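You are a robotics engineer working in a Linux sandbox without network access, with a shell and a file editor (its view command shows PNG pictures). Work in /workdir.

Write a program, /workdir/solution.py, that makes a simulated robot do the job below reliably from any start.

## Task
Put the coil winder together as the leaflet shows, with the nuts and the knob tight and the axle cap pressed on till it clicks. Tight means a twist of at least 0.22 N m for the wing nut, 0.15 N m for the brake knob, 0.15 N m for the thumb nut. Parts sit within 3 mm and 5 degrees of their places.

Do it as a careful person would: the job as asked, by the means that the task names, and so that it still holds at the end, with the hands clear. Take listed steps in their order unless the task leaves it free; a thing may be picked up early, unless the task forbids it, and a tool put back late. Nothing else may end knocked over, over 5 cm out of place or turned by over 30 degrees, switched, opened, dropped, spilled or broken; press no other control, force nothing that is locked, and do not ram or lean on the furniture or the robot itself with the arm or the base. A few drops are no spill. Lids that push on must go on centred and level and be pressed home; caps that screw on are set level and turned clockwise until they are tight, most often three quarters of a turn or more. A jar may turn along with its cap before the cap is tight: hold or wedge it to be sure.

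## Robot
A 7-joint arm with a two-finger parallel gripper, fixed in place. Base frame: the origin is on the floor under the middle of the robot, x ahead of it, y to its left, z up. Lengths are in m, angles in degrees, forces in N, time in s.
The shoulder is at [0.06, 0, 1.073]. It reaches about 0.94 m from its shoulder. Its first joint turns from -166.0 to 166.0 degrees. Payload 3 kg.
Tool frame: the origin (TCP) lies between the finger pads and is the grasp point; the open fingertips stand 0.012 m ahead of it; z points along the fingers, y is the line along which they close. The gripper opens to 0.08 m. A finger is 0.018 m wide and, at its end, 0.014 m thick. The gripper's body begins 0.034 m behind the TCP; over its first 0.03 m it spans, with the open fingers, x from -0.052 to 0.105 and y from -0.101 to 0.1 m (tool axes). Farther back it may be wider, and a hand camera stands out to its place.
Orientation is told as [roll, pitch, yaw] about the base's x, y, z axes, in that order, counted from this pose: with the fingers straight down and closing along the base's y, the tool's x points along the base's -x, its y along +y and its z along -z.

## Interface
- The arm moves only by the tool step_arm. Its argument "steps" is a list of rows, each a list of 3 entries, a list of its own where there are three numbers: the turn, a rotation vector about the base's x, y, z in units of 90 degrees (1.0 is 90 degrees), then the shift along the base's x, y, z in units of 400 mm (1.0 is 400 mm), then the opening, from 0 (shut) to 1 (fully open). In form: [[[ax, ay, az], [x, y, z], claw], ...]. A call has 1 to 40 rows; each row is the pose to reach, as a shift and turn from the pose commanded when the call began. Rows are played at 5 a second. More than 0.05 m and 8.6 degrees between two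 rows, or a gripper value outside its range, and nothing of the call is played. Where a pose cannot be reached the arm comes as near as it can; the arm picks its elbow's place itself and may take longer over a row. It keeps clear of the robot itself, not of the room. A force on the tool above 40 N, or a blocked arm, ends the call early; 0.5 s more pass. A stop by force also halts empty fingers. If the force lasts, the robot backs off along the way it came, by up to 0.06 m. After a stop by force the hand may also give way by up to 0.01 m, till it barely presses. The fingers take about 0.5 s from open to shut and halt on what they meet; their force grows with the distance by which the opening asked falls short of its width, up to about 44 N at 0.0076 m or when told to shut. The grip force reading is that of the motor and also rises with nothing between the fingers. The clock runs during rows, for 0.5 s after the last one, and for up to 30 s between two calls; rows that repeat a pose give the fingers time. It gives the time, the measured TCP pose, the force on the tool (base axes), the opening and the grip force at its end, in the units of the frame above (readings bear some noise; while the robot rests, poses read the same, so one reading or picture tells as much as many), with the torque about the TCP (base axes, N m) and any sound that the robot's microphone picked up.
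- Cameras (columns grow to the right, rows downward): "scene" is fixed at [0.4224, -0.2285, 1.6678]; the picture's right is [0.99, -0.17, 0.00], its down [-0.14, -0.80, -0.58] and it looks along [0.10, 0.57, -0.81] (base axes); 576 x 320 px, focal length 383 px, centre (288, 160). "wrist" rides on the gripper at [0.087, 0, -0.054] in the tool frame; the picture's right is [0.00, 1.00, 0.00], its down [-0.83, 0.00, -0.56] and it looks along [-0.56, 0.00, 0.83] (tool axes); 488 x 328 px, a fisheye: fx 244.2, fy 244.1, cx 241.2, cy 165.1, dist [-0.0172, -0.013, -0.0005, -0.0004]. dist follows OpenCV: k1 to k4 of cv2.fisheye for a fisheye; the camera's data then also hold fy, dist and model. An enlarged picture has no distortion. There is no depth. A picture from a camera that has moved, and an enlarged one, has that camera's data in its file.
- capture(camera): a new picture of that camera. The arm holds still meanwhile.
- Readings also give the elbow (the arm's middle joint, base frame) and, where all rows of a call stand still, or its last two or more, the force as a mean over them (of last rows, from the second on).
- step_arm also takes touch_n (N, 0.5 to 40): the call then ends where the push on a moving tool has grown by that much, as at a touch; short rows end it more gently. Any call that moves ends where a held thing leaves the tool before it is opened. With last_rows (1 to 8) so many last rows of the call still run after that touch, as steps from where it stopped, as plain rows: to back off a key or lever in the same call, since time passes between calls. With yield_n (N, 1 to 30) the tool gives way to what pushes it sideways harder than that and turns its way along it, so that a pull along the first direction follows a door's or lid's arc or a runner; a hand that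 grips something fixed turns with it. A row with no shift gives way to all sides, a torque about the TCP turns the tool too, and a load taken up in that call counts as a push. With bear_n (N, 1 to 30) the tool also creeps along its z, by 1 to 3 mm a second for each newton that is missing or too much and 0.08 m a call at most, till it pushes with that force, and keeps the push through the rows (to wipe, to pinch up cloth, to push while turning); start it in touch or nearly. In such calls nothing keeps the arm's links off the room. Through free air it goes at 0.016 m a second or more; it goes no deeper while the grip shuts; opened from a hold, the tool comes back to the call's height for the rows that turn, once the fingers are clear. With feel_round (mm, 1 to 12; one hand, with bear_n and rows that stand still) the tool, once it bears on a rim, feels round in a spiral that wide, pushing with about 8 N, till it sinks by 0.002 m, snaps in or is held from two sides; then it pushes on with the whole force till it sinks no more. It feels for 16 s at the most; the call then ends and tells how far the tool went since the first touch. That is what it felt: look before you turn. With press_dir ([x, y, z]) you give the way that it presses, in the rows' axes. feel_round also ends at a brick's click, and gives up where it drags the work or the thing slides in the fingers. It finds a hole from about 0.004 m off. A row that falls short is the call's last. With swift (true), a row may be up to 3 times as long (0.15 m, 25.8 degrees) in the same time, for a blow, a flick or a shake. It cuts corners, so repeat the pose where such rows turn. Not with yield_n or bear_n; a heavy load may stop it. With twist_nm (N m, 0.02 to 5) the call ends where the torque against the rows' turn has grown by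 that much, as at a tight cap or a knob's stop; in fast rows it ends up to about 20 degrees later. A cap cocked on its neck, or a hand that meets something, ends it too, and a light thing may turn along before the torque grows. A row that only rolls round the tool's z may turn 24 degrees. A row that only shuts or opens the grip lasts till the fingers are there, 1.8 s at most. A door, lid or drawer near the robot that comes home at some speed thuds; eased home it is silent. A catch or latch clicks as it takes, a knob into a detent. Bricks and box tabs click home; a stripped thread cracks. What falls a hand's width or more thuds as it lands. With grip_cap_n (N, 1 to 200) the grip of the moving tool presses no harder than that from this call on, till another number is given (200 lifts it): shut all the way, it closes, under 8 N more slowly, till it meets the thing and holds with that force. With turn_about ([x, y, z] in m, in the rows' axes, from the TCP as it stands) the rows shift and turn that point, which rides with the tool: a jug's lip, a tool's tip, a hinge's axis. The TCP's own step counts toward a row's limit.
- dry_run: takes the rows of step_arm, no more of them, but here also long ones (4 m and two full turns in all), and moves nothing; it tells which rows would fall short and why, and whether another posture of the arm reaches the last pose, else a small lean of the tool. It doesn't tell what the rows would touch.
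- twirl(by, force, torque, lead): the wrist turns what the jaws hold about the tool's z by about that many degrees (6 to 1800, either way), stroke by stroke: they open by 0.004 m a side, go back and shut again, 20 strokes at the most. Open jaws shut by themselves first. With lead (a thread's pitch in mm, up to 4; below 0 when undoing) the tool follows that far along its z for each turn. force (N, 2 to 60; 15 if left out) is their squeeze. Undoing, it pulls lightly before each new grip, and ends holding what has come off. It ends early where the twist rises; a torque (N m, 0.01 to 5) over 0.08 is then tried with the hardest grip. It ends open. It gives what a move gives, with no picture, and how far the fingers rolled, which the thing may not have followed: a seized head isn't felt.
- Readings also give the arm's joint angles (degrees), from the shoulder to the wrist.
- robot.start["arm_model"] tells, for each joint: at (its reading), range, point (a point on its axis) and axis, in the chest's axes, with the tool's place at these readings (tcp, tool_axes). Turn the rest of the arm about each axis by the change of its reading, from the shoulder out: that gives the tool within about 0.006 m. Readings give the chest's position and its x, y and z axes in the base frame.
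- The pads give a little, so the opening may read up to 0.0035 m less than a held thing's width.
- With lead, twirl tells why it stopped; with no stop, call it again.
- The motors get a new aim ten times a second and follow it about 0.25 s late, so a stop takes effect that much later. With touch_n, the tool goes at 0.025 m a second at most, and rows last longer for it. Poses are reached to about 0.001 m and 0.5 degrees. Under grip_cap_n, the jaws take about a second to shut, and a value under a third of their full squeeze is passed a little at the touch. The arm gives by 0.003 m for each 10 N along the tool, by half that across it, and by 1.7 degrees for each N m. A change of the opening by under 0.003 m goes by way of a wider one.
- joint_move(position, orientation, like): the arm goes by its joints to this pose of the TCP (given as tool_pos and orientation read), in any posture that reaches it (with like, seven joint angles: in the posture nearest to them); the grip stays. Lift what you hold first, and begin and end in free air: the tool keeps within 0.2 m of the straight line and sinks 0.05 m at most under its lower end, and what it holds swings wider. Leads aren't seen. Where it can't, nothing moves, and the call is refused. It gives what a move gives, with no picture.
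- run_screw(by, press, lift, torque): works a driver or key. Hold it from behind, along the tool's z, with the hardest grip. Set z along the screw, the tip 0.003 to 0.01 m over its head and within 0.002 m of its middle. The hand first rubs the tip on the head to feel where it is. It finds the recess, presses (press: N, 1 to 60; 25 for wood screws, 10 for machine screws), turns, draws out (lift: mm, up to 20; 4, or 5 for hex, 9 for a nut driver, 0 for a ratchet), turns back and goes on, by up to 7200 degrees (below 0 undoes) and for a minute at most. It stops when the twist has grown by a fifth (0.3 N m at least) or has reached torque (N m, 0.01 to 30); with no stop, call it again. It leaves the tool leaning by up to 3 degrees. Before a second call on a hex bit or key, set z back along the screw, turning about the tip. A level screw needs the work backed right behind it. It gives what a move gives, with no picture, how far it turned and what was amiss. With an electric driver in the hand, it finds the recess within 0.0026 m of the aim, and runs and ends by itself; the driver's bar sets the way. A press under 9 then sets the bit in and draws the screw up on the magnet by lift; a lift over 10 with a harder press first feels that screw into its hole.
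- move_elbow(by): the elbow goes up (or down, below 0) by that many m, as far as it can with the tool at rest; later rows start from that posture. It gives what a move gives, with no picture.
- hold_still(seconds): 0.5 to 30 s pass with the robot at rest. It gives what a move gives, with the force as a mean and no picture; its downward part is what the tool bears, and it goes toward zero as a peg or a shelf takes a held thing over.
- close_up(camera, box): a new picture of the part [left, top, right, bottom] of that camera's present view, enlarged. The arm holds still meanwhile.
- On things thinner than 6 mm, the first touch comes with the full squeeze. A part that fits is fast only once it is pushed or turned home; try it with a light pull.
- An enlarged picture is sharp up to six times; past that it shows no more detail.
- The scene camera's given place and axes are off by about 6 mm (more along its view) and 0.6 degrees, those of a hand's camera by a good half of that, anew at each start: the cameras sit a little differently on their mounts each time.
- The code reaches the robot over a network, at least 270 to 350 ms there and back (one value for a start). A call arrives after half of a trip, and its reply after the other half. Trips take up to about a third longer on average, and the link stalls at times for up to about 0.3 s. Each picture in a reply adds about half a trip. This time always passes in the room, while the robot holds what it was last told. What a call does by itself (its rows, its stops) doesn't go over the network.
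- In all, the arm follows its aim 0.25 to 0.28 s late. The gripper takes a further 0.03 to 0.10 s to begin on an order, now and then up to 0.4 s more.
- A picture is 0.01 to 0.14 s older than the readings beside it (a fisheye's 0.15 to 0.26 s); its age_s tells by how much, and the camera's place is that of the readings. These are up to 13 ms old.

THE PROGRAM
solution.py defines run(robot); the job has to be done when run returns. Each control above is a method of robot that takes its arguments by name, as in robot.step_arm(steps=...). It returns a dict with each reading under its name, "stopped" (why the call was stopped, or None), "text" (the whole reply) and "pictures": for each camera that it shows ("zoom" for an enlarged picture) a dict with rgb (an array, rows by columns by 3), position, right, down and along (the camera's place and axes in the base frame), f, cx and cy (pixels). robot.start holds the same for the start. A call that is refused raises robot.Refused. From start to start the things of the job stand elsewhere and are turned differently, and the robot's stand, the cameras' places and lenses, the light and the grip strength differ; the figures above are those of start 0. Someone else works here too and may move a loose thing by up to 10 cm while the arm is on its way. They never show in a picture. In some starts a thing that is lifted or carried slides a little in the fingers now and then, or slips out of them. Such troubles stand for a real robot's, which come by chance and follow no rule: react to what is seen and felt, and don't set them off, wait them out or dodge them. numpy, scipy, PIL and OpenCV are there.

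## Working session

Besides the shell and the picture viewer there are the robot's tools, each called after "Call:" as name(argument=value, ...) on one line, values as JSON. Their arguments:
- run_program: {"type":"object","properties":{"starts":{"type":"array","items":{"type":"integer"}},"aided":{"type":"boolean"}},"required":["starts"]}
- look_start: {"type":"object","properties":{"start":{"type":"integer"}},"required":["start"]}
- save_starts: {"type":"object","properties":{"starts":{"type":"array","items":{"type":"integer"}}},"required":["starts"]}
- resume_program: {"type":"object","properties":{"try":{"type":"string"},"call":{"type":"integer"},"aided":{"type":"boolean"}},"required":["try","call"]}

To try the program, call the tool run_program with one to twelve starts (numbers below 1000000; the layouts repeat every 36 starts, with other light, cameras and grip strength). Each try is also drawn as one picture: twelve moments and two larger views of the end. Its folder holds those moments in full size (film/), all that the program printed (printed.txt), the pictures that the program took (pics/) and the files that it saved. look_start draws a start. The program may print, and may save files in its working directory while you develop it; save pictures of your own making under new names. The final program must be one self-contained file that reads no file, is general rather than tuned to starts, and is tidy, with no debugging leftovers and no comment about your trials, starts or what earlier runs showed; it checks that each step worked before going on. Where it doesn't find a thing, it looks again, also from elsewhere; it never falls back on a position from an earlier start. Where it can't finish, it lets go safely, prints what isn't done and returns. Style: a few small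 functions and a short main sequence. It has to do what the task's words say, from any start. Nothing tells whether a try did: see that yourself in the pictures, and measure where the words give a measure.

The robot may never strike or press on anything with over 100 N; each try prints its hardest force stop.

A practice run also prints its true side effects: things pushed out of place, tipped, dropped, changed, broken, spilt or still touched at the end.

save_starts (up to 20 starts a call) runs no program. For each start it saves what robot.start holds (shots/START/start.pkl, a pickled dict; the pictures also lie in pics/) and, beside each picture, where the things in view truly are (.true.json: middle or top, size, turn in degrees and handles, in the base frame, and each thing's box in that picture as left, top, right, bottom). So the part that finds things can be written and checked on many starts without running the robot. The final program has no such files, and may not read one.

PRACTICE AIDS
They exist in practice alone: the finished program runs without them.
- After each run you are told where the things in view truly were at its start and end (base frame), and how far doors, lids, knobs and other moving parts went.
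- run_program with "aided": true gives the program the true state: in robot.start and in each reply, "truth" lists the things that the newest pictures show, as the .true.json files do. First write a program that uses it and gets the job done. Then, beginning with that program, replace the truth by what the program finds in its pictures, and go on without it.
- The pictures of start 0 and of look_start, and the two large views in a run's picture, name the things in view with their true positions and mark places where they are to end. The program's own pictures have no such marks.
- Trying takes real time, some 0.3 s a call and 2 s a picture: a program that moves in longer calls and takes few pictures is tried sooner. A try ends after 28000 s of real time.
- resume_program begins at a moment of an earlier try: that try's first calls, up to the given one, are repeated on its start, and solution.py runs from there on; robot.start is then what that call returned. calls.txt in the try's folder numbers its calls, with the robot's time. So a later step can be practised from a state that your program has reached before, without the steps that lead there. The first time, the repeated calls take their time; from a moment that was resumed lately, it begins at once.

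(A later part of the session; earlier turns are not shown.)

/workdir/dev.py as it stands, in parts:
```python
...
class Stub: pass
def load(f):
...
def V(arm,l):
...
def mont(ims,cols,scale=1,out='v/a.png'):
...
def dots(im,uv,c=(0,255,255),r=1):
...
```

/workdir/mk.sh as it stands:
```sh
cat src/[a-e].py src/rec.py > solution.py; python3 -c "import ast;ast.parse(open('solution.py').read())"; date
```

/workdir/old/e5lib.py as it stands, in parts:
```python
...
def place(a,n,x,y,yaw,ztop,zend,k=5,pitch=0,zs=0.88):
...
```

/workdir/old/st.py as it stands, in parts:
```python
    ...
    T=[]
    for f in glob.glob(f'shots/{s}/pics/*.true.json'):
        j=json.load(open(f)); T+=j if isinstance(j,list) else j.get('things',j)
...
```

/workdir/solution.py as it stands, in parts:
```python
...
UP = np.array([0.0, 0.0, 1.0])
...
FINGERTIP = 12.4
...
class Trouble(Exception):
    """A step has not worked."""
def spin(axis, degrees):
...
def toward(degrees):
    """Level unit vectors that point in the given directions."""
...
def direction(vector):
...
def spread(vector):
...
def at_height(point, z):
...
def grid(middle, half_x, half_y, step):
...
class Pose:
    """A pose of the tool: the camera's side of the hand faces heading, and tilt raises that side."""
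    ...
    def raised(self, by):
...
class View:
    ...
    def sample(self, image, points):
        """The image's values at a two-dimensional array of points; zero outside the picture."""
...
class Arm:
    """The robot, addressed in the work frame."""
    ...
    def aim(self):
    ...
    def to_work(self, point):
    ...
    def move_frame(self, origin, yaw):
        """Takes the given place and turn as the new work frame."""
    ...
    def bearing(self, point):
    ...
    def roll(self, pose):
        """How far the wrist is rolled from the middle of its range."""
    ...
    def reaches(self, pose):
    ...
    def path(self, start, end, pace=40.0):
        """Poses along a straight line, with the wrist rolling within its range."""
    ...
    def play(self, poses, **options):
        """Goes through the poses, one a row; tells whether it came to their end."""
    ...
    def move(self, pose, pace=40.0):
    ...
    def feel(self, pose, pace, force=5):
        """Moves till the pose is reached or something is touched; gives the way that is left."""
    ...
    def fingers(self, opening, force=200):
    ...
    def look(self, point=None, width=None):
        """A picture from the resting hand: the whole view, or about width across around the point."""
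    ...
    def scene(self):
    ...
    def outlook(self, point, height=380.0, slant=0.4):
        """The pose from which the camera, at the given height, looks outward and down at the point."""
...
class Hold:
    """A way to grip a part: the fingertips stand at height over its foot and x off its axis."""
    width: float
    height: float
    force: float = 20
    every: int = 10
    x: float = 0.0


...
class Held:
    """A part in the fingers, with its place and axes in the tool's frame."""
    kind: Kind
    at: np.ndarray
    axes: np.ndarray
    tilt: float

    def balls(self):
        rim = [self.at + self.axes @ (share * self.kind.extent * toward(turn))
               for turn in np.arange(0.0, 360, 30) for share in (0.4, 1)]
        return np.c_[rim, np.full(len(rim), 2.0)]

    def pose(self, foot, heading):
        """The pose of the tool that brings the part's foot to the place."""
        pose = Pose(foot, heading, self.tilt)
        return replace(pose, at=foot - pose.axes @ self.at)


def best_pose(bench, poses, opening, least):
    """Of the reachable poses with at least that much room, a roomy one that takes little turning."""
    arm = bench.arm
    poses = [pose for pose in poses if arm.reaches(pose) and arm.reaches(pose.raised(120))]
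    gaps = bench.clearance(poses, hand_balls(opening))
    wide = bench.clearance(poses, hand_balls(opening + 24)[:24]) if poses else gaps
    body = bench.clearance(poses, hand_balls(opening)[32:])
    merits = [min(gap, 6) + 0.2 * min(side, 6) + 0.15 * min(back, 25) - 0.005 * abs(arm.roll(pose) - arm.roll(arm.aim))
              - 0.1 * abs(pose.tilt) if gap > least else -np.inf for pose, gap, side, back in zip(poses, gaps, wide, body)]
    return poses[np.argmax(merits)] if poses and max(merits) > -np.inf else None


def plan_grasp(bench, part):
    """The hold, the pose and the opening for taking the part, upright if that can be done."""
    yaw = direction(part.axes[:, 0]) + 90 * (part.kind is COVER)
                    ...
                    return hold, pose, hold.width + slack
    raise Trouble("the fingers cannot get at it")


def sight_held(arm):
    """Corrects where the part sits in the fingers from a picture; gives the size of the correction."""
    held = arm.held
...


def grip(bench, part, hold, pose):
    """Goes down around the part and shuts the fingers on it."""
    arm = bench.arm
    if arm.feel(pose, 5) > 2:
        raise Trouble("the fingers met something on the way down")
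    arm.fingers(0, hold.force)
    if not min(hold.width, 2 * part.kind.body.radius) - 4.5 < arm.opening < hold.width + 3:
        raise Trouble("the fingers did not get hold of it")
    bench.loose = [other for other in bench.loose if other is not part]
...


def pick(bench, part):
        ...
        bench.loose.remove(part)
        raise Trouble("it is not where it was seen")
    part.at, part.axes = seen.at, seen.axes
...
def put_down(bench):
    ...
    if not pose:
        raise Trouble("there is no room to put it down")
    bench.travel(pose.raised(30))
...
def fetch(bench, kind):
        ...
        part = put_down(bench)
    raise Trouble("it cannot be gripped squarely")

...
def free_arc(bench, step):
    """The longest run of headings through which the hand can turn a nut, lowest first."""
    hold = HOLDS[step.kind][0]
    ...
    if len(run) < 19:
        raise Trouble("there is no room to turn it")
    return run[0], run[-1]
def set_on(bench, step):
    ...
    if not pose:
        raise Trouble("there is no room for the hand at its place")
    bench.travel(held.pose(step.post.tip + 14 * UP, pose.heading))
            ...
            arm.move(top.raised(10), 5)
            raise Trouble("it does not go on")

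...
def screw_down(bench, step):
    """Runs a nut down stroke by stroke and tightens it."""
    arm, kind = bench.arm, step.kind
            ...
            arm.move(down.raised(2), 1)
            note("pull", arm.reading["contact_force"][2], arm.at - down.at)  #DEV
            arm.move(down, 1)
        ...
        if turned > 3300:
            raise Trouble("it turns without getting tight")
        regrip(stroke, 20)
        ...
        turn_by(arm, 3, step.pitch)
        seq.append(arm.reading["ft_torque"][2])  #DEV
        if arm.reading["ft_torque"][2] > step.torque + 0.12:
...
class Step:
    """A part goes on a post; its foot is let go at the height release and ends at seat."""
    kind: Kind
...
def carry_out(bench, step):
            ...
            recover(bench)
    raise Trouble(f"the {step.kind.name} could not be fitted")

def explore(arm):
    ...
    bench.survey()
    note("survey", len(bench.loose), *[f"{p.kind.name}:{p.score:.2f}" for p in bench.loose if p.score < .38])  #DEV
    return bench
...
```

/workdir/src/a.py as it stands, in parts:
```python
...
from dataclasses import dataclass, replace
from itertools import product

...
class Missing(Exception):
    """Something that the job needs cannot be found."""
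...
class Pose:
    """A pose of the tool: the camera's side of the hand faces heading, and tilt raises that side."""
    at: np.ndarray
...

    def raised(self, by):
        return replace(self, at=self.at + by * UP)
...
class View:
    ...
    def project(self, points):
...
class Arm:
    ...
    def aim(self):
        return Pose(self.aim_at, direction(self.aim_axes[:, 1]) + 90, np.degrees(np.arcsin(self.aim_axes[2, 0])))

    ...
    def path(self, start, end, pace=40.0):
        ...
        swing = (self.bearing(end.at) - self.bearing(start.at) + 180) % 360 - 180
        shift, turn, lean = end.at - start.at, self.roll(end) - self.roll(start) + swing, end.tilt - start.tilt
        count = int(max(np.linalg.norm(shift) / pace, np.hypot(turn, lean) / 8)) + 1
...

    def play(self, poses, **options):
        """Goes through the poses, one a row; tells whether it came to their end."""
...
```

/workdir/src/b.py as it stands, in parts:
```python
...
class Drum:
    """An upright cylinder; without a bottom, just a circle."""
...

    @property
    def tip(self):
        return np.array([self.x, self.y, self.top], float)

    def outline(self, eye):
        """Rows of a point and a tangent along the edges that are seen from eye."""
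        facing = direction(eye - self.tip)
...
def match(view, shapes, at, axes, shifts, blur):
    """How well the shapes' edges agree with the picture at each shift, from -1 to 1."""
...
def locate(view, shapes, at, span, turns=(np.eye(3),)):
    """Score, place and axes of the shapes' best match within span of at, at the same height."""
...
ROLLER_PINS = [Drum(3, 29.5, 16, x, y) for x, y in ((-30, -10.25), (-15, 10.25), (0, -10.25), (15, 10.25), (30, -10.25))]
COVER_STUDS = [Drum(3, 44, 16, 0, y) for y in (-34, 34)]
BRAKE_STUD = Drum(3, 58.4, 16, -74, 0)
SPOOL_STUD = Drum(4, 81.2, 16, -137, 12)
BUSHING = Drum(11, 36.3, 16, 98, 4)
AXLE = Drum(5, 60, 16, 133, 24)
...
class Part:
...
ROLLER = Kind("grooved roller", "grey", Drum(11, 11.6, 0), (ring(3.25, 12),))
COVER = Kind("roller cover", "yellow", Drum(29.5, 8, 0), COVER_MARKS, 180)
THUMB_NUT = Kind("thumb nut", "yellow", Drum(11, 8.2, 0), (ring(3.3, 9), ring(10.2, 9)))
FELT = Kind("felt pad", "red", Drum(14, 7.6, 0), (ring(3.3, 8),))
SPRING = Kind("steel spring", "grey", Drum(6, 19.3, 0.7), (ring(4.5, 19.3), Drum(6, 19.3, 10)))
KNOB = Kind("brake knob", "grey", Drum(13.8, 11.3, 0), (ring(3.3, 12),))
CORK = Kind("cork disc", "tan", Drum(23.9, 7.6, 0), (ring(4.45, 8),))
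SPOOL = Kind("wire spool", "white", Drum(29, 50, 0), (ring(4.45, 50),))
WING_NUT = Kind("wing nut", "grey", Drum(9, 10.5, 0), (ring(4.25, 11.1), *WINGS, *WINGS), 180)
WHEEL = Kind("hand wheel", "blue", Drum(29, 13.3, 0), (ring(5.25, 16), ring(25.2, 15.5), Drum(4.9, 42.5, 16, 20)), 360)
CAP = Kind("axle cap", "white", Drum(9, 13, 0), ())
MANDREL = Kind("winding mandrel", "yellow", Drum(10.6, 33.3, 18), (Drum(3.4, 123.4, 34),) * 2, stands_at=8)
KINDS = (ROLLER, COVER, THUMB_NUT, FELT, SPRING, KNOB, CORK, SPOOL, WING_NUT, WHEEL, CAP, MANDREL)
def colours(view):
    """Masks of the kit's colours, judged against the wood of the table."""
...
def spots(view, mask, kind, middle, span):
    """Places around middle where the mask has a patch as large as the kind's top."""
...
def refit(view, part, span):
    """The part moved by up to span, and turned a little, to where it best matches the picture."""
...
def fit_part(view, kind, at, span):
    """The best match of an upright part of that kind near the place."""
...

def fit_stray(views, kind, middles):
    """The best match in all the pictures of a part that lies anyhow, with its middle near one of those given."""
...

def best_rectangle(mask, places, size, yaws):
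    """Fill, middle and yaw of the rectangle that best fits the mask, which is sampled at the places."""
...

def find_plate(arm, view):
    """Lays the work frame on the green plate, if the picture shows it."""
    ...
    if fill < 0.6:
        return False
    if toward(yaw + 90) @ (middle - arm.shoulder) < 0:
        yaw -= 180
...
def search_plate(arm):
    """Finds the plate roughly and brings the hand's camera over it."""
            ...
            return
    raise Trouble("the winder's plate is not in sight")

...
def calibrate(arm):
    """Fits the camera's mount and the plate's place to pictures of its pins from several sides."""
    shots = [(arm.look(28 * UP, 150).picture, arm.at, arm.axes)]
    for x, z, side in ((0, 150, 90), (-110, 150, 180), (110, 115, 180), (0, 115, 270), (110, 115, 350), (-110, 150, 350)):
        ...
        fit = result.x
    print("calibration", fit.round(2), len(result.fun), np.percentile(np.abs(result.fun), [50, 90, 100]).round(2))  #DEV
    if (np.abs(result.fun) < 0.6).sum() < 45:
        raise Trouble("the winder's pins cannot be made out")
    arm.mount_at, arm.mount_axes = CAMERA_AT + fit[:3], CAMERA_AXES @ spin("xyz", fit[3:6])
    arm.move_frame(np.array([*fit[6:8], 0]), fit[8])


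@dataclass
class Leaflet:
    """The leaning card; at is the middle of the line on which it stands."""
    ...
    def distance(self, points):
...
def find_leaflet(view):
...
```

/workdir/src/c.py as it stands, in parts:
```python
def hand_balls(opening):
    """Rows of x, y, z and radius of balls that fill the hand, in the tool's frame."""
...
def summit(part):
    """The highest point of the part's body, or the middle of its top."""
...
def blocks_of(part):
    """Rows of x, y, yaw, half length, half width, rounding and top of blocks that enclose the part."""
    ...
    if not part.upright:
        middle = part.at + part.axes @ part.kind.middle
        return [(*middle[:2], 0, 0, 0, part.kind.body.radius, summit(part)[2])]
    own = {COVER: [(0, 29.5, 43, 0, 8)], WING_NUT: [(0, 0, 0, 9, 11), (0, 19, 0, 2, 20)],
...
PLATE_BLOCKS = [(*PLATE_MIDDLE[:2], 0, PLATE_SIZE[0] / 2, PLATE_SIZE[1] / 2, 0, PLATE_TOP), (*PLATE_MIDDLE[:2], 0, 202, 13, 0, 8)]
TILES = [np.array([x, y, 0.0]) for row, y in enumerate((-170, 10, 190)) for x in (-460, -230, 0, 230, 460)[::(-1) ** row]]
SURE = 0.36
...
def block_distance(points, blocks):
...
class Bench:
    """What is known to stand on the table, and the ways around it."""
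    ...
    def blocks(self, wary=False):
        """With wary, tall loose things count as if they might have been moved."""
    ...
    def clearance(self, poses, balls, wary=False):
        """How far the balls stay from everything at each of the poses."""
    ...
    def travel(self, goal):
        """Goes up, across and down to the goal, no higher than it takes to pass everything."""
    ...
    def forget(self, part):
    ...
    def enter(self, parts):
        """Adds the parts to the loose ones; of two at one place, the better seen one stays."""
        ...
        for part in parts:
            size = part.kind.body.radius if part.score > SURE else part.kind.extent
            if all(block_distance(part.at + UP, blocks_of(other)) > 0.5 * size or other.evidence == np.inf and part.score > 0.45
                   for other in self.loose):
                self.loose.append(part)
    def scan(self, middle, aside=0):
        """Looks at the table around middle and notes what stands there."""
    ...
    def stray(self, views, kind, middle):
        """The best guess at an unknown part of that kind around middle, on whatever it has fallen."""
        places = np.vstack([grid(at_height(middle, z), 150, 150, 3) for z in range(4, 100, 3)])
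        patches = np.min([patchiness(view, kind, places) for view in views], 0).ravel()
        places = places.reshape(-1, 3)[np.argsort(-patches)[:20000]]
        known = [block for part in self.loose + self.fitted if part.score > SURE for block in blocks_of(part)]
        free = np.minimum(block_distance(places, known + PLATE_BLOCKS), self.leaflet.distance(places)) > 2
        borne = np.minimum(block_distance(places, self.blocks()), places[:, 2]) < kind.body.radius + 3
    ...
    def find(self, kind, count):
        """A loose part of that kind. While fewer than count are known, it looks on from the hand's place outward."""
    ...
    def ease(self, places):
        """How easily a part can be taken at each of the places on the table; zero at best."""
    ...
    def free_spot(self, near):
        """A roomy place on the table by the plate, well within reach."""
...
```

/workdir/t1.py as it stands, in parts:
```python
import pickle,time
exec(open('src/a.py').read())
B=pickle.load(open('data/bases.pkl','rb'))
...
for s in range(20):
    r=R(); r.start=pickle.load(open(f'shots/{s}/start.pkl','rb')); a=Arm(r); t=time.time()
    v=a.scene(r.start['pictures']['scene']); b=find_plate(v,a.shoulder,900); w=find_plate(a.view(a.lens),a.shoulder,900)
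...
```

View /workdir/v/a.png

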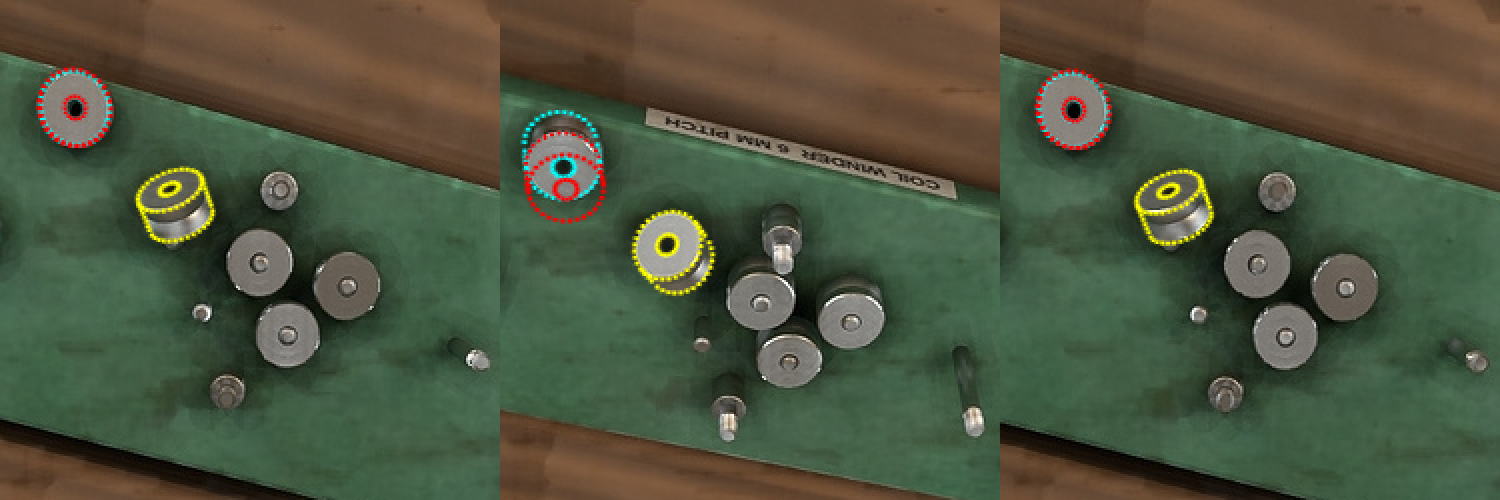

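```bash
cd /workdir && python3 - <<'E'
s=open('src/b.py').read()
a=s.index('def fit_stray'); b=s.index('def best_rectangle')
s=s[:a]+'''def ranked_fits(views, kind, middles, turns, blur):
    """For each of the turns, the part at the one of the middles where all the pictures show it best."""
    fits = []
    for axes in turns:
        places = middles - axes @ kind.middle
        scores = np.array([match(view, kind.shapes, places[0], axes, places - places[0], blur) for view in views])
        scores = (2 * scores.mean(0) + scores.min(0)) / 3
        fits.append(Part(kind, places[scores.argmax()], axes, scores.max(), np.inf))
    return sorted(fits, key=lambda part: -part.score)


def polish(views, part, freedom):
    """Improves the part's match by small shifts, and by small turns about the free axes."""
    around = np.array(list(product((0, -1, 1), repeat=3)))
    for step in (1.5, 1.5, 0.8, 0.8, 0.4):
        turns = [spin("xyz", 4 * step * turn) @ part.axes for turn in np.unique(around * freedom, axis=0)]
        part = ranked_fits(views, part.kind, part.middle + step * around, turns, round(step + 0.3))[0]
    return part


def fit_strays(views, kind, middles):
    """The best matches of a part that may lie anyhow, with its middle near one of those given."""
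    turns = [spin("ZYZ", (way, lean, yaw - way)) for lean in range(0, 46 if kind in (COVER, WHEEL) else 106, 15)
             for way in np.linspace(0, 360, 1 + int(20 * toward(lean)[1]), endpoint=False) for yaw in range(0, kind.period or 1, 20)]
    for guess in ranked_fits(views, kind, middles, turns, 3)[:8]:
        part = polish(views, guess, [1, 1, 1])
        way, lean = direction(part.axes[:, 2]), np.degrees(np.arccos(min(part.axes[2, 2], 1)))
        if lean < 20:
            level = polish(views, replace(part, axes=spin("z", direction(part.axes[:, 0]))), [0, 0, 1])
            yield replace(level, score=level.score + 0.04)
        if not part.upright:
            yield part if kind.period else replace(part, axes=spin("ZY", (way, lean)))


'''+s[b:]
s=s.replace('''    @property
    def upright(self):''','''    @property
    def middle(self):
        return self.at + self.axes @ self.kind.middle

    @property
    def upright(self):''')
s=s.replace('raise Trouble("the winder\'s plate','raise Missing("the winder\'s plate')
open('src/b.py','w').write(s)

s=open('src/c.py').read()
s=s.replace('''        middle = part.at + part.axes @ part.kind.middle
        return [(*middle[:2],''','''        return [(*part.middle[:2],''')
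s=s.replace('''            size = part.kind.body.radius if part.score > SURE else part.kind.extent
            if all(block_distance(part.at + UP, blocks_of(other)) > 0.5 * size or other.evidence == np.inf and part.score > 0.45
                   for other in self.loose):''','''            room = part.kind.body.radius * (0.5 if part.score > SURE else 1.5)
            rivals = [other for other in self.loose if other.evidence < np.inf or other.kind is part.kind or part.score < 0.45]
            if all(block_distance(at_height(part.at, 0), blocks_of(other)) > room for other in rivals):''')
s=s.replace('''        places = np.vstack([grid(at_height(middle, z), 150''','''        def vacant(places):
            known = [block for part in self.loose + self.fitted if part.score > SURE for block in blocks_of(part)]
            free = np.minimum(block_distance(places, known + PLATE_BLOCKS), self.leaflet.distance(places)) > 2
            return free & (np.minimum(block_distance(places, self.blocks()), places[..., 2]) < kind.body.radius + 8)

        places = np.vstack([grid(at_height(middle, z), 150''')
a=s.index('        known = [block for part in self.loose + self.fitted if part.score > SURE for block in blocks_of(part)]\n        free'); b=s.index('    def find')
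s=s[:a]+'''        fits = fit_strays(views, kind, np.vstack([places[vacant(places)], middle])[:1000])
        return max(fits, key=lambda part: part.score * vacant(part.middle))

'''.replace("return max(fits, key=lambda part: part.score * vacant(part.middle))","return max((replace(part, score=part.score * vacant(part.middle)) for part in fits), key=lambda part: part.score)")+s[b:]
open('src/c.py','w').write(s)
E
cat > src/d.py <<'E'


@dataclass(frozen=True)
class Hold:
    """A way to grip a part: the fingertips stand at height over its foot and x off its axis."""
    width: float
    height: float
    force: float = 20
    every: int = 10
    x: float = 0.0


HOLDS = {
    ROLLER: [Hold(22, 5)], COVER: [Hold(59, 1.5, 30, 180)], THUMB_NUT: [Hold(22, 2.5)], FELT: [Hold(28, 1.5)],
    SPRING: [Hold(12, 6)], KNOB: [Hold(28, 2.5)], CORK: [Hold(48, 1.5)], SPOOL: [Hold(58, 34, 30)],
    WING_NUT: [Hold(18, 4, 20, 180), Hold(42, 6)], WHEEL: [Hold(58, 2.5, 30, 180), Hold(58, 2, 30), Hold(10, 24, 30, x=20)],
    CAP: [Hold(18, 4, 30)], MANDREL: [Hold(7, 100, 30)],
}
TILTS = ((0,), (-8, 8), (-15, 15), (22,), (30,), (38,), (46,), (52,))


@dataclass(eq=False)
class Held:
    """A part in the fingers, with its place and axes in the tool's frame."""
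    kind: Kind
    at: np.ndarray
    axes: np.ndarray
    taken_from: np.ndarray

    def balls(self):
        rim = [self.at + self.axes @ (share * self.kind.extent * toward(turn))
               for turn in np.arange(0.0, 360, 30) for share in (0.4, 1)]
        return np.c_[rim, np.full(len(rim), 2.0)]

    def pose(self, foot, heading):
        """The pose of the tool that stands the part's foot at the place."""
        pose = Pose(foot, heading, np.clip(righting_tilt(self.axes[:, 2]), -20, 50))
        return replace(pose, at=foot - pose.axes @ self.at)


def righting_tilt(axis):
    """The tilt of the tool that stands an axis, given in the tool's frame, upright."""
    return direction([-axis[2], axis[0]])


def fingertips_at(point, heading, tilt):
    return Pose(point + UP * (toward(abs(tilt)) @ [FINGERTIP, 9, 0]), heading, tilt)


def best_pose(bench, poses, opening, least):
    """Of the reachable poses with at least that much room, a roomy one that takes little turning."""
    arm, hand, wide = bench.arm, hand_balls(opening), hand_balls(opening + 24)
    poses = [pose for pose in poses if arm.reaches(pose) and arm.reaches(pose.raised(120))]
    gaps = zip(poses, *(bench.clearance(poses, balls) for balls in (hand, wide[wide[:, 2] > 5], hand[hand[:, 2] < -30])))
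    merits = {pose: min(gap, 6) + 0.2 * min(beside, 6) + 0.15 * min(behind, 25) - 0.005 * abs(arm.roll(pose) - arm.roll(arm.aim))
              for pose, gap, beside, behind in gaps if gap > least}
    return max(merits, key=merits.get, default=None)


def plan_grasp(bench, part):
    """The hold, the pose and the opening for taking the part, with the least tilt; None if there is no room."""
    yaw, axis = direction(part.axes[:, 1]) + 90 * (part.kind is not COVER), part.axes[:, 2]
    for tilts, hold, slack in product(TILTS, HOLDS[part.kind], (14, 8)):
        tip = part.at + part.axes @ [hold.x, 0, hold.height + 3] - 3 * UP
        poses = [fingertips_at(at_height(tip, max(tip[2], 1.5)), yaw + turn, tilt) for tilt in tilts for turn in range(0, 360, hold.every)]
        poses = [pose for pose in poses if abs(axis @ pose.axes[:, 1]) < 0.12 and -40 < righting_tilt(axis @ pose.axes) < 70]
        pose = best_pose(bench, poses, hold.width + slack, 2.5)
        if pose:
            return hold, pose, hold.width + slack
    return None


def approach(bench, part, pose):
    """Hovers over the pose and takes a close look at the part; gives the pose set right by it."""
    arm, kind = bench.arm, part.kind
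    bench.travel(pose.level(max(105, pose.at[2] + 70)))
    view = arm.look(part.face + 30 * UP * (kind is MANDREL), 2 * kind.extent + 60)
    seen = refit(view, part, 6)
    note("hover", kind.name, seen.score, seen.at - part.at, pose.heading % 360, pose.tilt, at=seen.at, axes=seen.axes, kind=kind)  #DEV
    if seen.score < 0.25 or part.upright and view.sample(colours(view)[kind.colour], seen.rim()[None]).mean() < 0.4:
        raise Trouble("it is not where it was seen")
    turn = seen.axes @ part.axes.T
    pose = Pose(seen.at + turn @ (pose.at - part.at), pose.heading + direction(turn[:, 0]), pose.tilt)
    part.at, part.axes = seen.at, seen.axes
    arm.move(pose.level(arm.aim_at[2]))
    return pose


def sight_held(arm):
    """Corrects where the part sits in the fingers from a picture; gives the size of the correction."""
    held = arm.held
    view = arm.look(arm.at + arm.axes @ (held.at + held.axes @ held.kind.body.tip), 2 * held.kind.body.radius + 34)
    expected, axes = arm.at + arm.axes @ held.at, arm.axes @ held.axes
    shapes = (held.kind.body, Drum(4, 6, 0.5)) if held.kind is MANDREL else held.kind.shapes
    near, far = (locate(view, shapes, expected, span, [axes]) for span in (1.2, 12))
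    score, at, _ = far if far[0] > near[0] + 0.05 else near
    held.at = (at - arm.at) @ arm.axes
    note("held", held.kind.name, score, (at - expected) @ arm.axes, arm.opening, at=at, axes=axes, kind=held.kind)  #DEV
    return np.linalg.norm(at - expected)


def grip(bench, part, hold, pose, opening):
    """Goes down around the part and shuts the fingers on it."""
    arm = bench.arm
    arm.aim_opening = opening
    if arm.feel(approach(bench, part, pose), 5) > 2:
        raise Trouble("the fingers met something on the way down")
    arm.fingers(0, hold.force)
    if not 0.75 * min(hold.width, 2 * part.kind.body.radius) - 1 < arm.opening < hold.width + 3:
        raise Trouble("the fingers did not get hold of it")
    bench.forget(part)
    arm.held = Held(part.kind, (part.at - arm.at) @ arm.axes * [1, hold.x != 0, 1], arm.axes.T @ part.axes, part.at)


def let_go(arm, rise):
    arm.held = None
    arm.fingers(arm.opening + 8)
    arm.move(arm.aim.raised(rise), 12)


def put_down(bench):
    """Stands the held part on a free place of the table, or the mandrel back in its block."""
    arm, held = bench.arm, bench.arm.held
    spot = held.taken_from if held.kind is MANDREL else bench.free_spot(arm.at)
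    poses = [held.pose(spot, heading) for heading in range(0, 360, 10)]
    lowest = max(poses[0].at[2], fingertips_at(UP, 0, poses[0].tilt).at[2])
    pose = best_pose(bench, [pose.level(lowest) for pose in poses], arm.opening + 8, 0)
    if not pose:
        raise Trouble("there is no room to put it down")
    bench.travel(pose.raised(30))
    arm.feel(pose.raised(6), 5)
    arm.feel(pose.raised(-4), 1, 3)
    note("down", held.kind.name, spot, pose.tilt, arm.at - pose.at)  #DEV
    bench.enter([Part(held.kind, spot, spin("z", direction(pose.axes @ held.axes[:, 0])), 1, np.inf)])
    let_go(arm, 45)


def drag(bench, part):
    """Draws a part that cannot be gripped toward an easier place, with the shut fingertips on top of it."""
    arm = bench.arm
    options = ([fingertips_at(summit(part) + 4 * UP, heading, tilt) for heading in range(0, 360, 5) for tilt in tilts] for tilts in TILTS)
    pose = next(filter(None, (best_pose(bench, poses, 0, 0.5) for poses in options)), None)
    if not pose:
        raise Trouble("the fingers cannot get at it")
    arm.aim_opening = 0
    pose = approach(bench, part, pose)
    bench.forget(part)
    carried = Held(part.kind, (part.at + 4 * UP - pose.at) @ pose.axes, pose.axes.T, part.at).balls()

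    def merit(shift):
        poses = arm.path(pose, replace(pose, at=pose.at + shift), 8)
        gaps = [bench.clearance([pose, *poses], balls) for balls in (hand_balls(0), carried)]
        jam = sum(min(gap.min() - min(gap[0], 2), 0) for gap in gaps) - 100 * (not arm.reaches(poses[-1]))
        return bench.ease(at_height(part.at + shift, 0)) + 20 * jam - 0.1 * spread(shift)

    shift = max((length * toward(way) for length in (30, 55, 80) for way in range(0, 360, 15)), key=merit)
    note("drag", part.kind.name, part.at, shift)  #DEV
    arm.feel(pose.raised(2), 5)
    arm.feel(pose.raised(-10), 0.7, 2)
    arm.play(arm.path(arm.aim, replace(arm.aim, at=arm.aim_at + shift), 5), bear_n=6, press_dir=[0, 0, -1])
    arm.move(arm.aim.raised(30), 10)


def on_post(part, step):
    return part.upright and spread(part.at - step.post.tip) < 3 and part.at[2] < step.post.top - 1.5


def fetch(bench, step):
    """Takes the step's part; one that is awkward to grip is first brought to a better place.

    Tells whether it has lifted the part, and not just gripped it where it already is on its post.
    """
    arm, count = bench.arm, sum(later.kind is step.kind for later in STEPS[STEPS.index(step):])
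    for _ in range(6):
        part = bench.find(step.kind, count)
        try:
            grasp = plan_grasp(bench, part)
            if not grasp:
                drag(bench, part)
                continue
            grip(bench, part, *grasp)
        finally:
            bench.forget(part)
        if on_post(part, step):
            return False
        square = part.upright and grasp[0] is HOLDS[step.kind][0] and (grasp[1].tilt == 0 or step.kind is MANDREL)
        if square:
            sight_held(arm)
        arm.move(arm.aim.raised(25), 8)
        if square:
            return True
        put_down(bench)
    raise Trouble("it cannot be gripped squarely")


def foot_height(arm):
    return (arm.at + arm.axes @ arm.held.at)[2]


def free_arc(bench, step):
    """The longest run of headings through which the hand can turn a nut, lowest first."""
    at = at_height(step.post.tip, step.seat + HOLDS[step.kind][0].height + FINGERTIP)
    headings, hand = bench.arm.bearing(at) + 225 + np.arange(-140, 141, 5), hand_balls(0)
    free = bench.clearance([Pose(at, heading) for heading in headings], hand[hand[:, 2] < -30]) > 4
    run = max((run[1:] for run in np.split(np.r_[0, headings], np.flatnonzero(~free) + 1)), key=len)
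    if len(run) < 19:
        raise Trouble("there is no room to turn it")
    return run[0], run[-1]


def set_on(bench, step):
    """Carries the held part to its post and lowers it onto the post's tip."""
    arm, held = bench.arm, bench.arm.held
    if step.torque:
        headings = [free_arc(bench, step)[1]]
    elif step.kind.period:
        headings = np.arange(0, 360, step.kind.period) - direction(Pose(UP, 0).axes @ held.axes[:, 0])
    else:
        headings = range(0, 360, 10)
    pose = best_pose(bench, [held.pose(at_height(step.post.tip, step.release), h) for h in headings], arm.opening + 8, -3)
    if not pose:
        raise Trouble("there is no room for the hand at its place")
    bench.travel(held.pose(step.post.tip + 14 * UP, pose.heading))
    if sight_held(arm) > 1 and step.kind is not MANDREL:
        raise Trouble("it has slid in the fingers")
    top = held.pose(step.post.tip, pose.heading)
    arm.feel(top.raised(3), 2)
    note("aim", arm.at + arm.axes @ held.at - step.post.tip, pose.heading % 360)  #DEV
    arm.feel(top.raised(-4.5), 1)
    note("depth", step.post.top - foot_height(arm))  #DEV


def find_post(arm, step):
    """Feels for the post with the held part's hole, unless it has gone on already."""
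    if foot_height(arm) > step.post.top - 2.5:
        arm.play([arm.aim] * 2, bear_n=8, feel_round=4, grip_cap_n=200)
        note("felt", step.post.top - foot_height(arm), arm.at + arm.axes @ arm.held.at - step.post.tip, (arm.reading["stopped"] or "")[18:50])  #DEV
    if foot_height(arm) > step.post.top - 2.5:
        raise Trouble("it does not go on")


def slide_down(bench, step):
    arm = bench.arm
    find_post(arm, step)
    for short, pace in ((4, 4), (0, 1.5), (0, 1)):
        way = foot_height(arm) - step.release - short
        if way > 1.2:
            arm.feel(arm.aim.raised(-way), pace)
    note("left", foot_height(arm) - step.release)  #DEV


def holds_fast(arm):
    """Tries the held part with a light pull."""
    rest = arm.aim
    arm.play(arm.path(rest, rest.raised(3), 1) + [rest.raised(3)] * 3)
    pull = -arm.reading["contact_force"][2]
    note("pull", pull)  #DEV
    arm.move(rest, 1.5)
    return pull > 2


def press_home(bench, step):
    arm = bench.arm
    arm.fingers(0)
    for force in (12, 18, 26):
        arm.feel(arm.aim.raised(step.seat - 6 - foot_height(arm)), 1, force)
        note("press", force, foot_height(arm), str(arm.reading.get("heard")))  #DEV
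        arm.move(arm.aim.raised(0.3 * arm.reading["contact_force"][2]), 1)
        if holds_fast(arm):
            return
    raise Trouble("it does not click on")


def rolling(start, degrees, pitch=0.0):
    """Poses that roll the hand clockwise, going down with the thread."""
    turns = np.linspace(0, degrees, int(abs(degrees) / 20) + 2)[1:]
    return [Pose(start.at - UP * pitch * turn / 360, start.heading - turn) for turn in turns]


def tighten(arm, step, room):
    """Turns the nut on in small steps with the hardest grip; tells whether it has got tight."""
    arm.fingers(0)
    twists = [0.0] * 8
    for _ in range(int(min(room, 90) / 3)):
        arm.play(rolling(arm.aim, 3, step.pitch))
        twists.append(arm.reading["ft_torque"][2])
        if min(twists[-2:]) > step.torque + 0.1 or np.mean(twists[-8:]) > step.torque + 0.06:
            note("tight", *twists[8:], arm.at[2] - FINGERTIP - step.seat)  #DEV
            return True
    note("loose", *twists[8:])  #DEV
    return False


def screw_down(bench, step):
    """Runs a nut down stroke by stroke and tightens it."""
    arm, hold = bench.arm, HOLDS[step.kind][0]
    low, high = free_arc(bench, step)
    height, turned = step.seat + hold.height + FINGERTIP + 0.7, 0.0

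    def room():
        return (arm.aim.heading - low + 30) % 360 - 30

    while turned < 3500:
        before = room()
        free = arm.play(rolling(arm.aim, before, step.pitch), twist_nm=0.12)
        if arm.held and not holds_fast(arm):
            raise Trouble("its thread does not catch")
        arm.held = None
        note("stop", turned + before - room()) if not free else 0  #DEV
        if not free and tighten(arm, step, room()):
            return
        turned += max(before - room(), 60)
        back = high - low - room()
        if step.kind is WING_NUT:
            back = 180 * ((back + 5) // 180) or 90 * ((back + 5) // 90) * (high - low < 180)
        arm.fingers(2 * step.kind.extent + 10)
        start = Pose(at_height(step.post.tip, arm.aim_at[2] + height - arm.at[2]), arm.aim.heading)
        if not arm.play([start] + rolling(start, -back)):
            raise Trouble("the hand cannot turn back")
        arm.fingers(0, hold.force)
    raise Trouble("it turns without getting tight")


@dataclass(frozen=True)
class Step:
    """A part goes on a post; its foot is let go at the height release and ends at seat."""
    kind: Kind
    post: Drum
    seat: float
    release: float
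    finish: object = slide_down
    torque: float = 0.0
    pitch: float = 1.0


STEPS = [
    *(Step(ROLLER, pin, 16, 24.5) for pin in ROLLER_PINS),
    Step(COVER, Drum(0, 44), 29, 31),
    *(Step(THUMB_NUT, stud, 37, 37, screw_down, 0.15) for stud in COVER_STUDS),
    Step(FELT, BRAKE_STUD, 16, 19),
    Step(FELT, BRAKE_STUD, 24, 25),
    Step(SPRING, BRAKE_STUD, 32, 33),
    Step(KNOB, BRAKE_STUD, 52, 52, screw_down, 0.15),
    Step(CORK, SPOOL_STUD, 16, 39),
    Step(SPOOL, SPOOL_STUD, 24, 24.5),
    Step(WING_NUT, SPOOL_STUD, 74, 74, screw_down, 0.22, 1.25),
    Step(WHEEL, AXLE, 36, 36.5),
    Step(CAP, AXLE, 52, 52, press_home),
    Step(MANDREL, BUSHING, 18, 18.5),
]


def inspect(bench, step):
    """The part as it is seen in its seat: from close by or, in doubt, from three sides."""
    kind, seat = step.kind, at_height(step.post.tip, step.seat)
    part = fit_part(bench.arm.look(seat + kind.body.tip, 2 * kind.extent + 60), kind, seat, 3)
    note("check", kind.name, part.score, part.at - seat, direction(part.axes[:, 0]), at=part.at, axes=part.axes, kind=kind)  #DEV
    if part.score < 0.28 or spread(part.at - seat) > 1.3:
        views = [bench.scan(seat, aside) for aside in (0, -150, 150)]
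        middles = np.vstack([grid(seat + kind.middle + z * UP, 3, 3, 3) for z in range(-9, 40, 3)]).reshape(-1, 3)
        part = max(fit_strays(views, kind, middles), key=lambda part: part.score)
        note("recheck", kind.name, part.score, part.at - seat, part.axes[:, 2], at=part.at, axes=part.axes, kind=kind)  #DEV
        if part.score < 0.25 or not part.upright or np.linalg.norm(part.at - seat) > 2.8:
            raise Trouble("it does not sit in its place")
    return replace(part, score=1)


def free_hand(bench):
    """Puts down what the hand still holds, and lifts the hand clear."""
    arm = bench.arm
    if arm.held and arm.opening > 3:
        try:
            return put_down(bench)
        except Trouble as trouble:
            print(f"While putting it down: {trouble}.")
            note("TROUBLE down", str(trouble), arm.at)  #DEV
    let_go(arm, 25)


def carry_out(bench, step):
    for _ in range(7):
        try:
            if fetch(bench, step):
                set_on(bench, step)
            step.finish(bench, step)
            let_go(bench.arm, 60)
            bench.fitted.append(inspect(bench, step))
            return
        except Trouble as trouble:
            print(f"The {step.kind.name}: {trouble}.")
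            note("TROUBLE", step.kind.name, str(trouble), bench.arm.at)  #DEV
            free_hand(bench)
    raise Trouble(f"the {step.kind.name} could not be fitted")


def explore(arm):
    """Finds the plate, the leaflet and the loose parts."""
    for _ in range(3):
        search_plate(arm)
        if calibrate(arm):
            break
    else:
        raise Missing("the winder's pins cannot be made out")
    arm.move(arm.outlook(np.zeros(3)))
    bench = Bench(arm, find_leaflet(arm.look()))
    REC.log[0].update(frame=(arm.origin, arm.frame), mount=(arm.mount_at, arm.mount_axes))  #DEV
    for tile in TILES:
        bench.scan(tile)
    note("survey", len(bench.loose), *[f"{p.kind.name}:{p.score:.2f}" for p in bench.loose if p.score < .4])  #DEV
    return bench


def run(robot):
    arm, steps = Arm(robot), list(STEPS)
    try:
        bench = explore(arm)
        while steps:
            snapshot(bench, steps)  #DEV
            carry_out(bench, steps[0])
            steps.pop(0)
        print("The coil winder is put together.")
    except (Trouble, Missing, robot.Refused) as trouble:
        print(f"Stopped: {trouble}. Not done: {', '.join(dict.fromkeys(step.kind.name for step in steps))}.")
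    arm.held, arm.aim_opening = None, min(arm.opening + 10, 80)
    arm.play(arm.path(arm.aim, arm.aim.level(max(240, arm.at[2])), 20))
E
python3 - <<'E'
s=open('/workdir/src/b.py').read()
s=s.replace('''from several sides."""
    shots''','''from several sides; tells whether it could."""
    shots''').replace('''        raise Trouble("the winder's pins cannot be made out")
''','''        return False
''').replace('''    arm.move_frame(np.array([*fit[6:8], 0]), fit[8])
''','''    arm.move_frame(np.array([*fit[6:8], 0]), fit[8])
    return True
''').replace("< 0.6).sum() < 45","< 0.6).sum() < 62").replace('''print("calibration", fit.round(2), len(result.fun), np.percentile(np.abs(result.fun), [50, 90, 100]).round(2))''','''note("cal", len(result.fun), *np.percentile(np.abs(result.fun), [50, 100]))''')
open('/workdir/src/b.py','w').write(s)
E
cat >> src/rec.py <<'E'
def snapshot(bench,steps):
    a=bench.arm; P=lambda ps:[(p.kind.name,p.at.tolist(),p.axes.tolist(),float(p.score),min(float(p.evidence),1e9)) for p in ps]
    if globals().get('RESUME') and not RESUME.get('used'):
        RESUME['used']=True; del steps[:len(steps)-RESUME['left']]; del steps[RESUME.get('n',99):]
    REC.log[-1]['snap']=dict(left=len(STEPS)-STEPS.index(steps[0]),arm={k:np.array(getattr(a,k)).tolist() for k in 'origin frame mount_at mount_axes aim_at aim_axes aim_opening'.split()},
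        leaflet=(bench.leaflet.at.tolist(),bench.leaflet.axes.tolist()),loose=P(bench.loose),fitted=P(bench.fitted))
def resumed(arm):
    K={k.name:k for k in KINDS}; P=lambda ps:[Part(K[n],np.array(a),np.array(x),s,e) for n,a,x,s,e in ps]
    for k,v in RESUME['arm'].items(): setattr(arm,k,np.array(v) if isinstance(v,list) else v)
    b=Bench(arm,Leaflet(*map(np.array,RESUME['leaflet']))); b.loose,b.fitted=P(RESUME['loose']),P(RESUME['fitted'])
    REC.log[0].update(frame=(arm.origin, arm.frame), mount=(arm.mount_at, arm.mount_axes))
    return b
E
cat > res.py <<'E'
# python3 res.py TRY STEP_INDEX [N] : builds a solution.py that resumes there
import pickle,sys,os
L=pickle.load(open(f'runs/{sys.argv[1]}/log.pkl','rb'))
i,s=[(i,l['snap']) for i,l in enumerate(L) if 'snap' in l and l['snap']['left']==18-int(sys.argv[2])][0]
s['n']=int(sys.argv[3]) if len(sys.argv)>3 else 99
os.system('sh mk.sh'); open('solution.py','a').write(f'\nRESUME={s!r}\nexplore=resumed\n'+(open(sys.argv[4]).read() if len(sys.argv)>4 else '')); print('log index',i,L[i]['name'],L[i-1]['r'].get('time'))
E
cat > t7.py <<'E'
exec(open('dev.py').read())
import json
K={k.name:k for k in KINDS}
class Done(Exception): pass
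def note(*a,**k): raise Done(f'DRAG {a[1]} {a[2].round()} {a[3].round()} h{PO.heading} t{PO.tilt}',a[3])
def approach(b,p,pose):
    global PO; PO=pose; return pose
for s in map(int,sys.argv[1:]):
    S=pickle.load(open(f'shots/{s}/start.pkl','rb')); r=Stub(); r.capture=lambda camera:S; r.hold_still=lambda seconds:S; arm=Arm(r)
    find_plate(arm,arm.scene()); lf=find_leaflet(arm.scene()); b=Bench(arm,lf); T={}
    for f in glob.glob(f'shots/{s}/pics/*.true.json'):
        j=json.load(open(f))
        for t in (j if isinstance(j,list) else j['things']): T[(t['name'],*t['centre'])]=t
    if os.path.exists(f'data/k{s}.pkl'):
        a2,L=load(f'data/k{s}.pkl'); arm.origin,arm.frame=a2.origin,a2.frame; b.leaflet=find_leaflet(V(a2,[l for l in L if l['name']=='capture'][0]))
    b.loose=[Part(K[t['name']],at_height(arm.to_work(1000*np.array(t['centre'])),K[t['name']].stands_at),spin('z',t['yaw']-direction(arm.frame[:,0]))) for t in T.values()]
    o=[];t0=time.time()
    for p in sorted(b.loose,key=lambda p:KINDS.index(p.kind)):
        for k in range(3):
            g=plan_grasp(b,p)
            if g:
                h,po,op=g
                if po.tilt or h is not HOLDS[p.kind][0]: o.append(f'{p.kind.name} r{spread(p.at-arm.shoulder):.0f} t{po.tilt} h{HOLDS[p.kind].index(h)}')
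                break
            try: drag(b,p)
            except Done as d: o.append(d.args[0]); p.at=p.at+.8*d.args[1]; b.loose.append(p)
            except Trouble: o.append(f'FAIL {p.kind.name} {p.at.round()} r{spread(p.at-arm.shoulder):.0f} {b.leaflet.at} {direction(b.leaflet.axes[:,0]):.0f} {arm.shoulder}'); break
        b.forget(p)
    print(s,o,round(time.time()-t0,1))
E
python3 t7.py $(seq 0 19); head -5 runs/016_start1/calls.txt; sed -n 600,603p runs/016_start1/calls.txt
```

```text
0 ['felt pad r791 t-8 h0', 'wing nut r819 t-15 h0', 'hand wheel r880 t30 h2'] 0.4
1 ['grooved roller r805 t-15 h0', 'brake knob r707 t8 h0'] 0.3
2 ['winding mandrel r830 t-15 h0'] 0.2
3 ['hand wheel r608 t0 h1'] 0.3
4 [] 0.2
5 ['FAIL cork disc [252. 224.   0.] r821 [-40.82 142.36   0.  ] -1 [ -59.51 -535.5   333.  ]'] 0.4
6 [] 0.2
7 ['DRAG roller cover [342. 178.   0.] [-21. -77.   0.] h295 t-15', 'steel spring r688 t8 h0'] 0.5
8 [] 0.2
9 ['winding mandrel r792 t-8 h0'] 0.2
10 ['grooved roller r289 t8 h0'] 0.2
11 [] 0.2
12 [] 0.2
13 ['grooved roller r793 t-8 h0', 'grooved roller r808 t-8 h0', 'DRAG roller cover [ 146. -104.    0.] [-15. -26.   0.] h270 t0', 'winding mandrel r887 t30 h0'] 0.5
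14 ['steel spring r800 t-8 h0'] 0.2
15 ['steel spring r857 t30 h0', 'wing nut r717 t0 h1'] 0.3
16 ['cork disc r801 t-8 h0'] 0.2
17 ['thumb nut r801 t-8 h0', 'wing nut r796 t-8 h0'] 0.2
18 ['cork disc r801 t-8 h0', 'hand wheel r833 t-15 h0'] 0.3
19 ['felt pad r851 t22 h0'] 0.2
1 0.2 s capture
2 1.7 s hold_still
3 2.0 s capture
4 4.8 s step_arm
5 6.1 s hold_still
600 1131.2 s step_arm
601 1132.5 s hold_still
602 1132.8 s close_up
603 1134.7 s step_arm
```

```bash
cd /workdir && python3 - <<'E'
s=open('src/a.py').read()
a=s.index('    """A pose of the tool'); b=s.index('    def raised')
s=s[:a]+'''    """A pose of the tool: the camera's side of the hand faces heading, tilt raises that side and bank rocks it."""
    at: np.ndarray
    heading: float
    tilt: float = 0.0
    bank: float = 0.0

    @cached_property
    def axes(self):
        return spin("ZYX", (self.heading, -self.tilt, 180 + self.bank))

'''+s[b:]
s=s.replace("from itertools","from functools import cached_property\nfrom itertools")
s=s.replace('''        return Pose(self.aim_at, direction(self.aim_axes[:, 1]) + 90, np.degrees(np.arcsin(self.aim_axes[2, 0])))''',
'''        heading, dip, bank = Rotation.from_matrix(self.aim_axes * [1, -1, -1]).as_euler("ZYX", degrees=True)
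        return Pose(self.aim_at, heading, -dip, bank)''')
a=s.index('        shift, turn, lean ='); b=s.index('    def play')
s=s[:a]+'''        angles = np.array([start.heading, start.tilt, start.bank])
        turn = np.array([self.roll(end) - self.roll(start) + swing, end.tilt - start.tilt, end.bank - start.bank])
        count = int(max(np.linalg.norm(end.at - start.at) / pace, np.linalg.norm(turn) / 7.5)) + 1
        return [Pose(start.at + share * (end.at - start.at), *(angles + share * turn)) for share in np.arange(1, count + 1) / count]

'''+s[b:]
open('src/a.py','w').write(s)
s=open('src/d.py').read()
s=s.replace('''def fingertips_at(point, heading, tilt):
    return Pose(point + UP * (toward(abs(tilt)) @ [FINGERTIP, 9, 0]), heading, tilt)''','''def fingertips_at(point, *angles):
    """The pose in which the shut fingers' lowest edge is level with the point."""
    pose = Pose(point, *angles)
    return pose.raised(np.abs(pose.axes[2]) @ [9, 14, FINGERTIP])''')
s=s.replace('''    options = ([fingertips_at(summit(part) + 4 * UP, heading, tilt) for heading in range(0, 360, 5) for tilt in tilts] for tilts in TILTS)
''','''    options = ([fingertips_at(summit(part) + 4 * UP, heading, *(lean * toward(way)[:2]))
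                for heading, way in product(range(0, 360, 10), range(0, 360, 30))] for lean in range(0, 50, 7))
''')
open('src/d.py','w').write(s)
E
sed -i 's/t{PO.tilt}/t{PO.tilt:.0f} b{PO.bank:.0f}/' t7.py; python3 t7.py 5 7 13; python3 t6.py | cut -c1-200; sh mk.sh
```

```text
5 ['DRAG cork disc [252. 224.   0.] [ -0. -80.   0.] h350 t-7 b12'] 0.6
7 ['DRAG roller cover [342. 178.   0.] [-21. -77.   0.] h200 t-0 b-14', 'steel spring r688 t8 h0'] 0.6
13 ['grooved roller r793 t-8 h0', 'grooved roller r808 t-8 h0', 'DRAG roller cover [ 146. -104.    0.] [-15. -26.   0.] h270 t0 b0', 'winding mandrel r887 t30 h0'] 0.7
data/k1.pkl [ 30.29 136.44   0.  ] 5.5 21 22 s miss [] minscore (0.42, 'steel spring')
data/k10.pkl [-32.7  168.65   0.  ] 8.0 21 19 s miss [] minscore (0.47, 'hand wheel')
data/k11.pkl [-59.72 178.87   0.  ] -11.5 19 20 s miss [('steel spring', array([-180.8 , -220.99,   10.  ]))] minscore (0.44, 'winding mandrel')
data/k13.pkl [-24.12 186.36   0.  ] -10.5 21 24 s miss [] minscore (0.38, 'winding mandrel')
data/k15.pkl [ 16.88 173.     0.  ] 1.5 22 20 s miss [] minscore (0.39, 'steel spring')
data/k19.pkl [ 30.87 163.79   0.  ] 10.0 20 20 s miss [] minscore (0.43, 'steel spring')
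data/k2.pkl [ 50.86 168.67   0.  ] 1.5 21 19 s miss [] minscore (0.43, 'steel spring')
data/k4.pkl [-75.2  173.04   0.  ] -3.0 21 18 s miss [] minscore (0.45, 'winding mandrel')
data/k5.pkl [-40.82 142.36   0.  ] -1.0 21 21 s miss [] minscore (0.41, 'hand wheel')
data/k9.pkl [ 19.84 143.     0.  ] 1.5 22 20 s miss [] minscore (0.42, 'steel spring')
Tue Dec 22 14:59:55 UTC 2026
```

```bash
cd /workdir && cat > /tmp/q.py <<'E'
exec(open('dev.py').read())
arm,L=load('data/k11.pkl'); P=np.array([-180.8,-221,0]); ims=[]
for l in L:
    if l['tag']!='survey' or 'pic' not in l: continue
    v=V(arm,l); d=v.axes@np.r_[(244-v.centre)/v.focal,1]; mid=v.at-d*v.at[2]/d[2]; u=v.project(P)
    if abs(u-244).max()<244:
        m=colours(v)['grey']; print(mid,u,spots(v,m,SPRING,mid,220)[:12,:2].round().tolist(),fit_part(v,SPRING,P,5).score); ims+=[dots(v.rgb.copy(),u),(m*255).astype(np.uint8)]
mont(ims,4,.7)
E
python3 /tmp/q.py
```

```text
[-228.16 -183.54    0.  ] [206.24 159.56] [[-336.0, -188.0], [-72.0, -196.0], [-198.0, -154.0], [-268.0, -274.0], [-126.0, -280.0], [-396.0, -60.0], [-130.0, 42.0], [-332.0, -304.0], [-190.0, 4.0], [-358.0, -42.0], [-170.0, -276.0], [-362.0, -80.0]] 0.4370082659877029
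[ -14.02 -185.01    0.  ] [479.06 158.86] [[-0.0, -29.0], [-66.0, -195.0], [106.0, -133.0], [-50.0, -141.0], [50.0, -155.0], [-174.0, -219.0], [22.0, -271.0], [-170.0, -271.0], [-170.0, -301.0], [12.0, -321.0], [-12.0, -321.0], [-36.0, -319.0]] 0.19158127843020503
```

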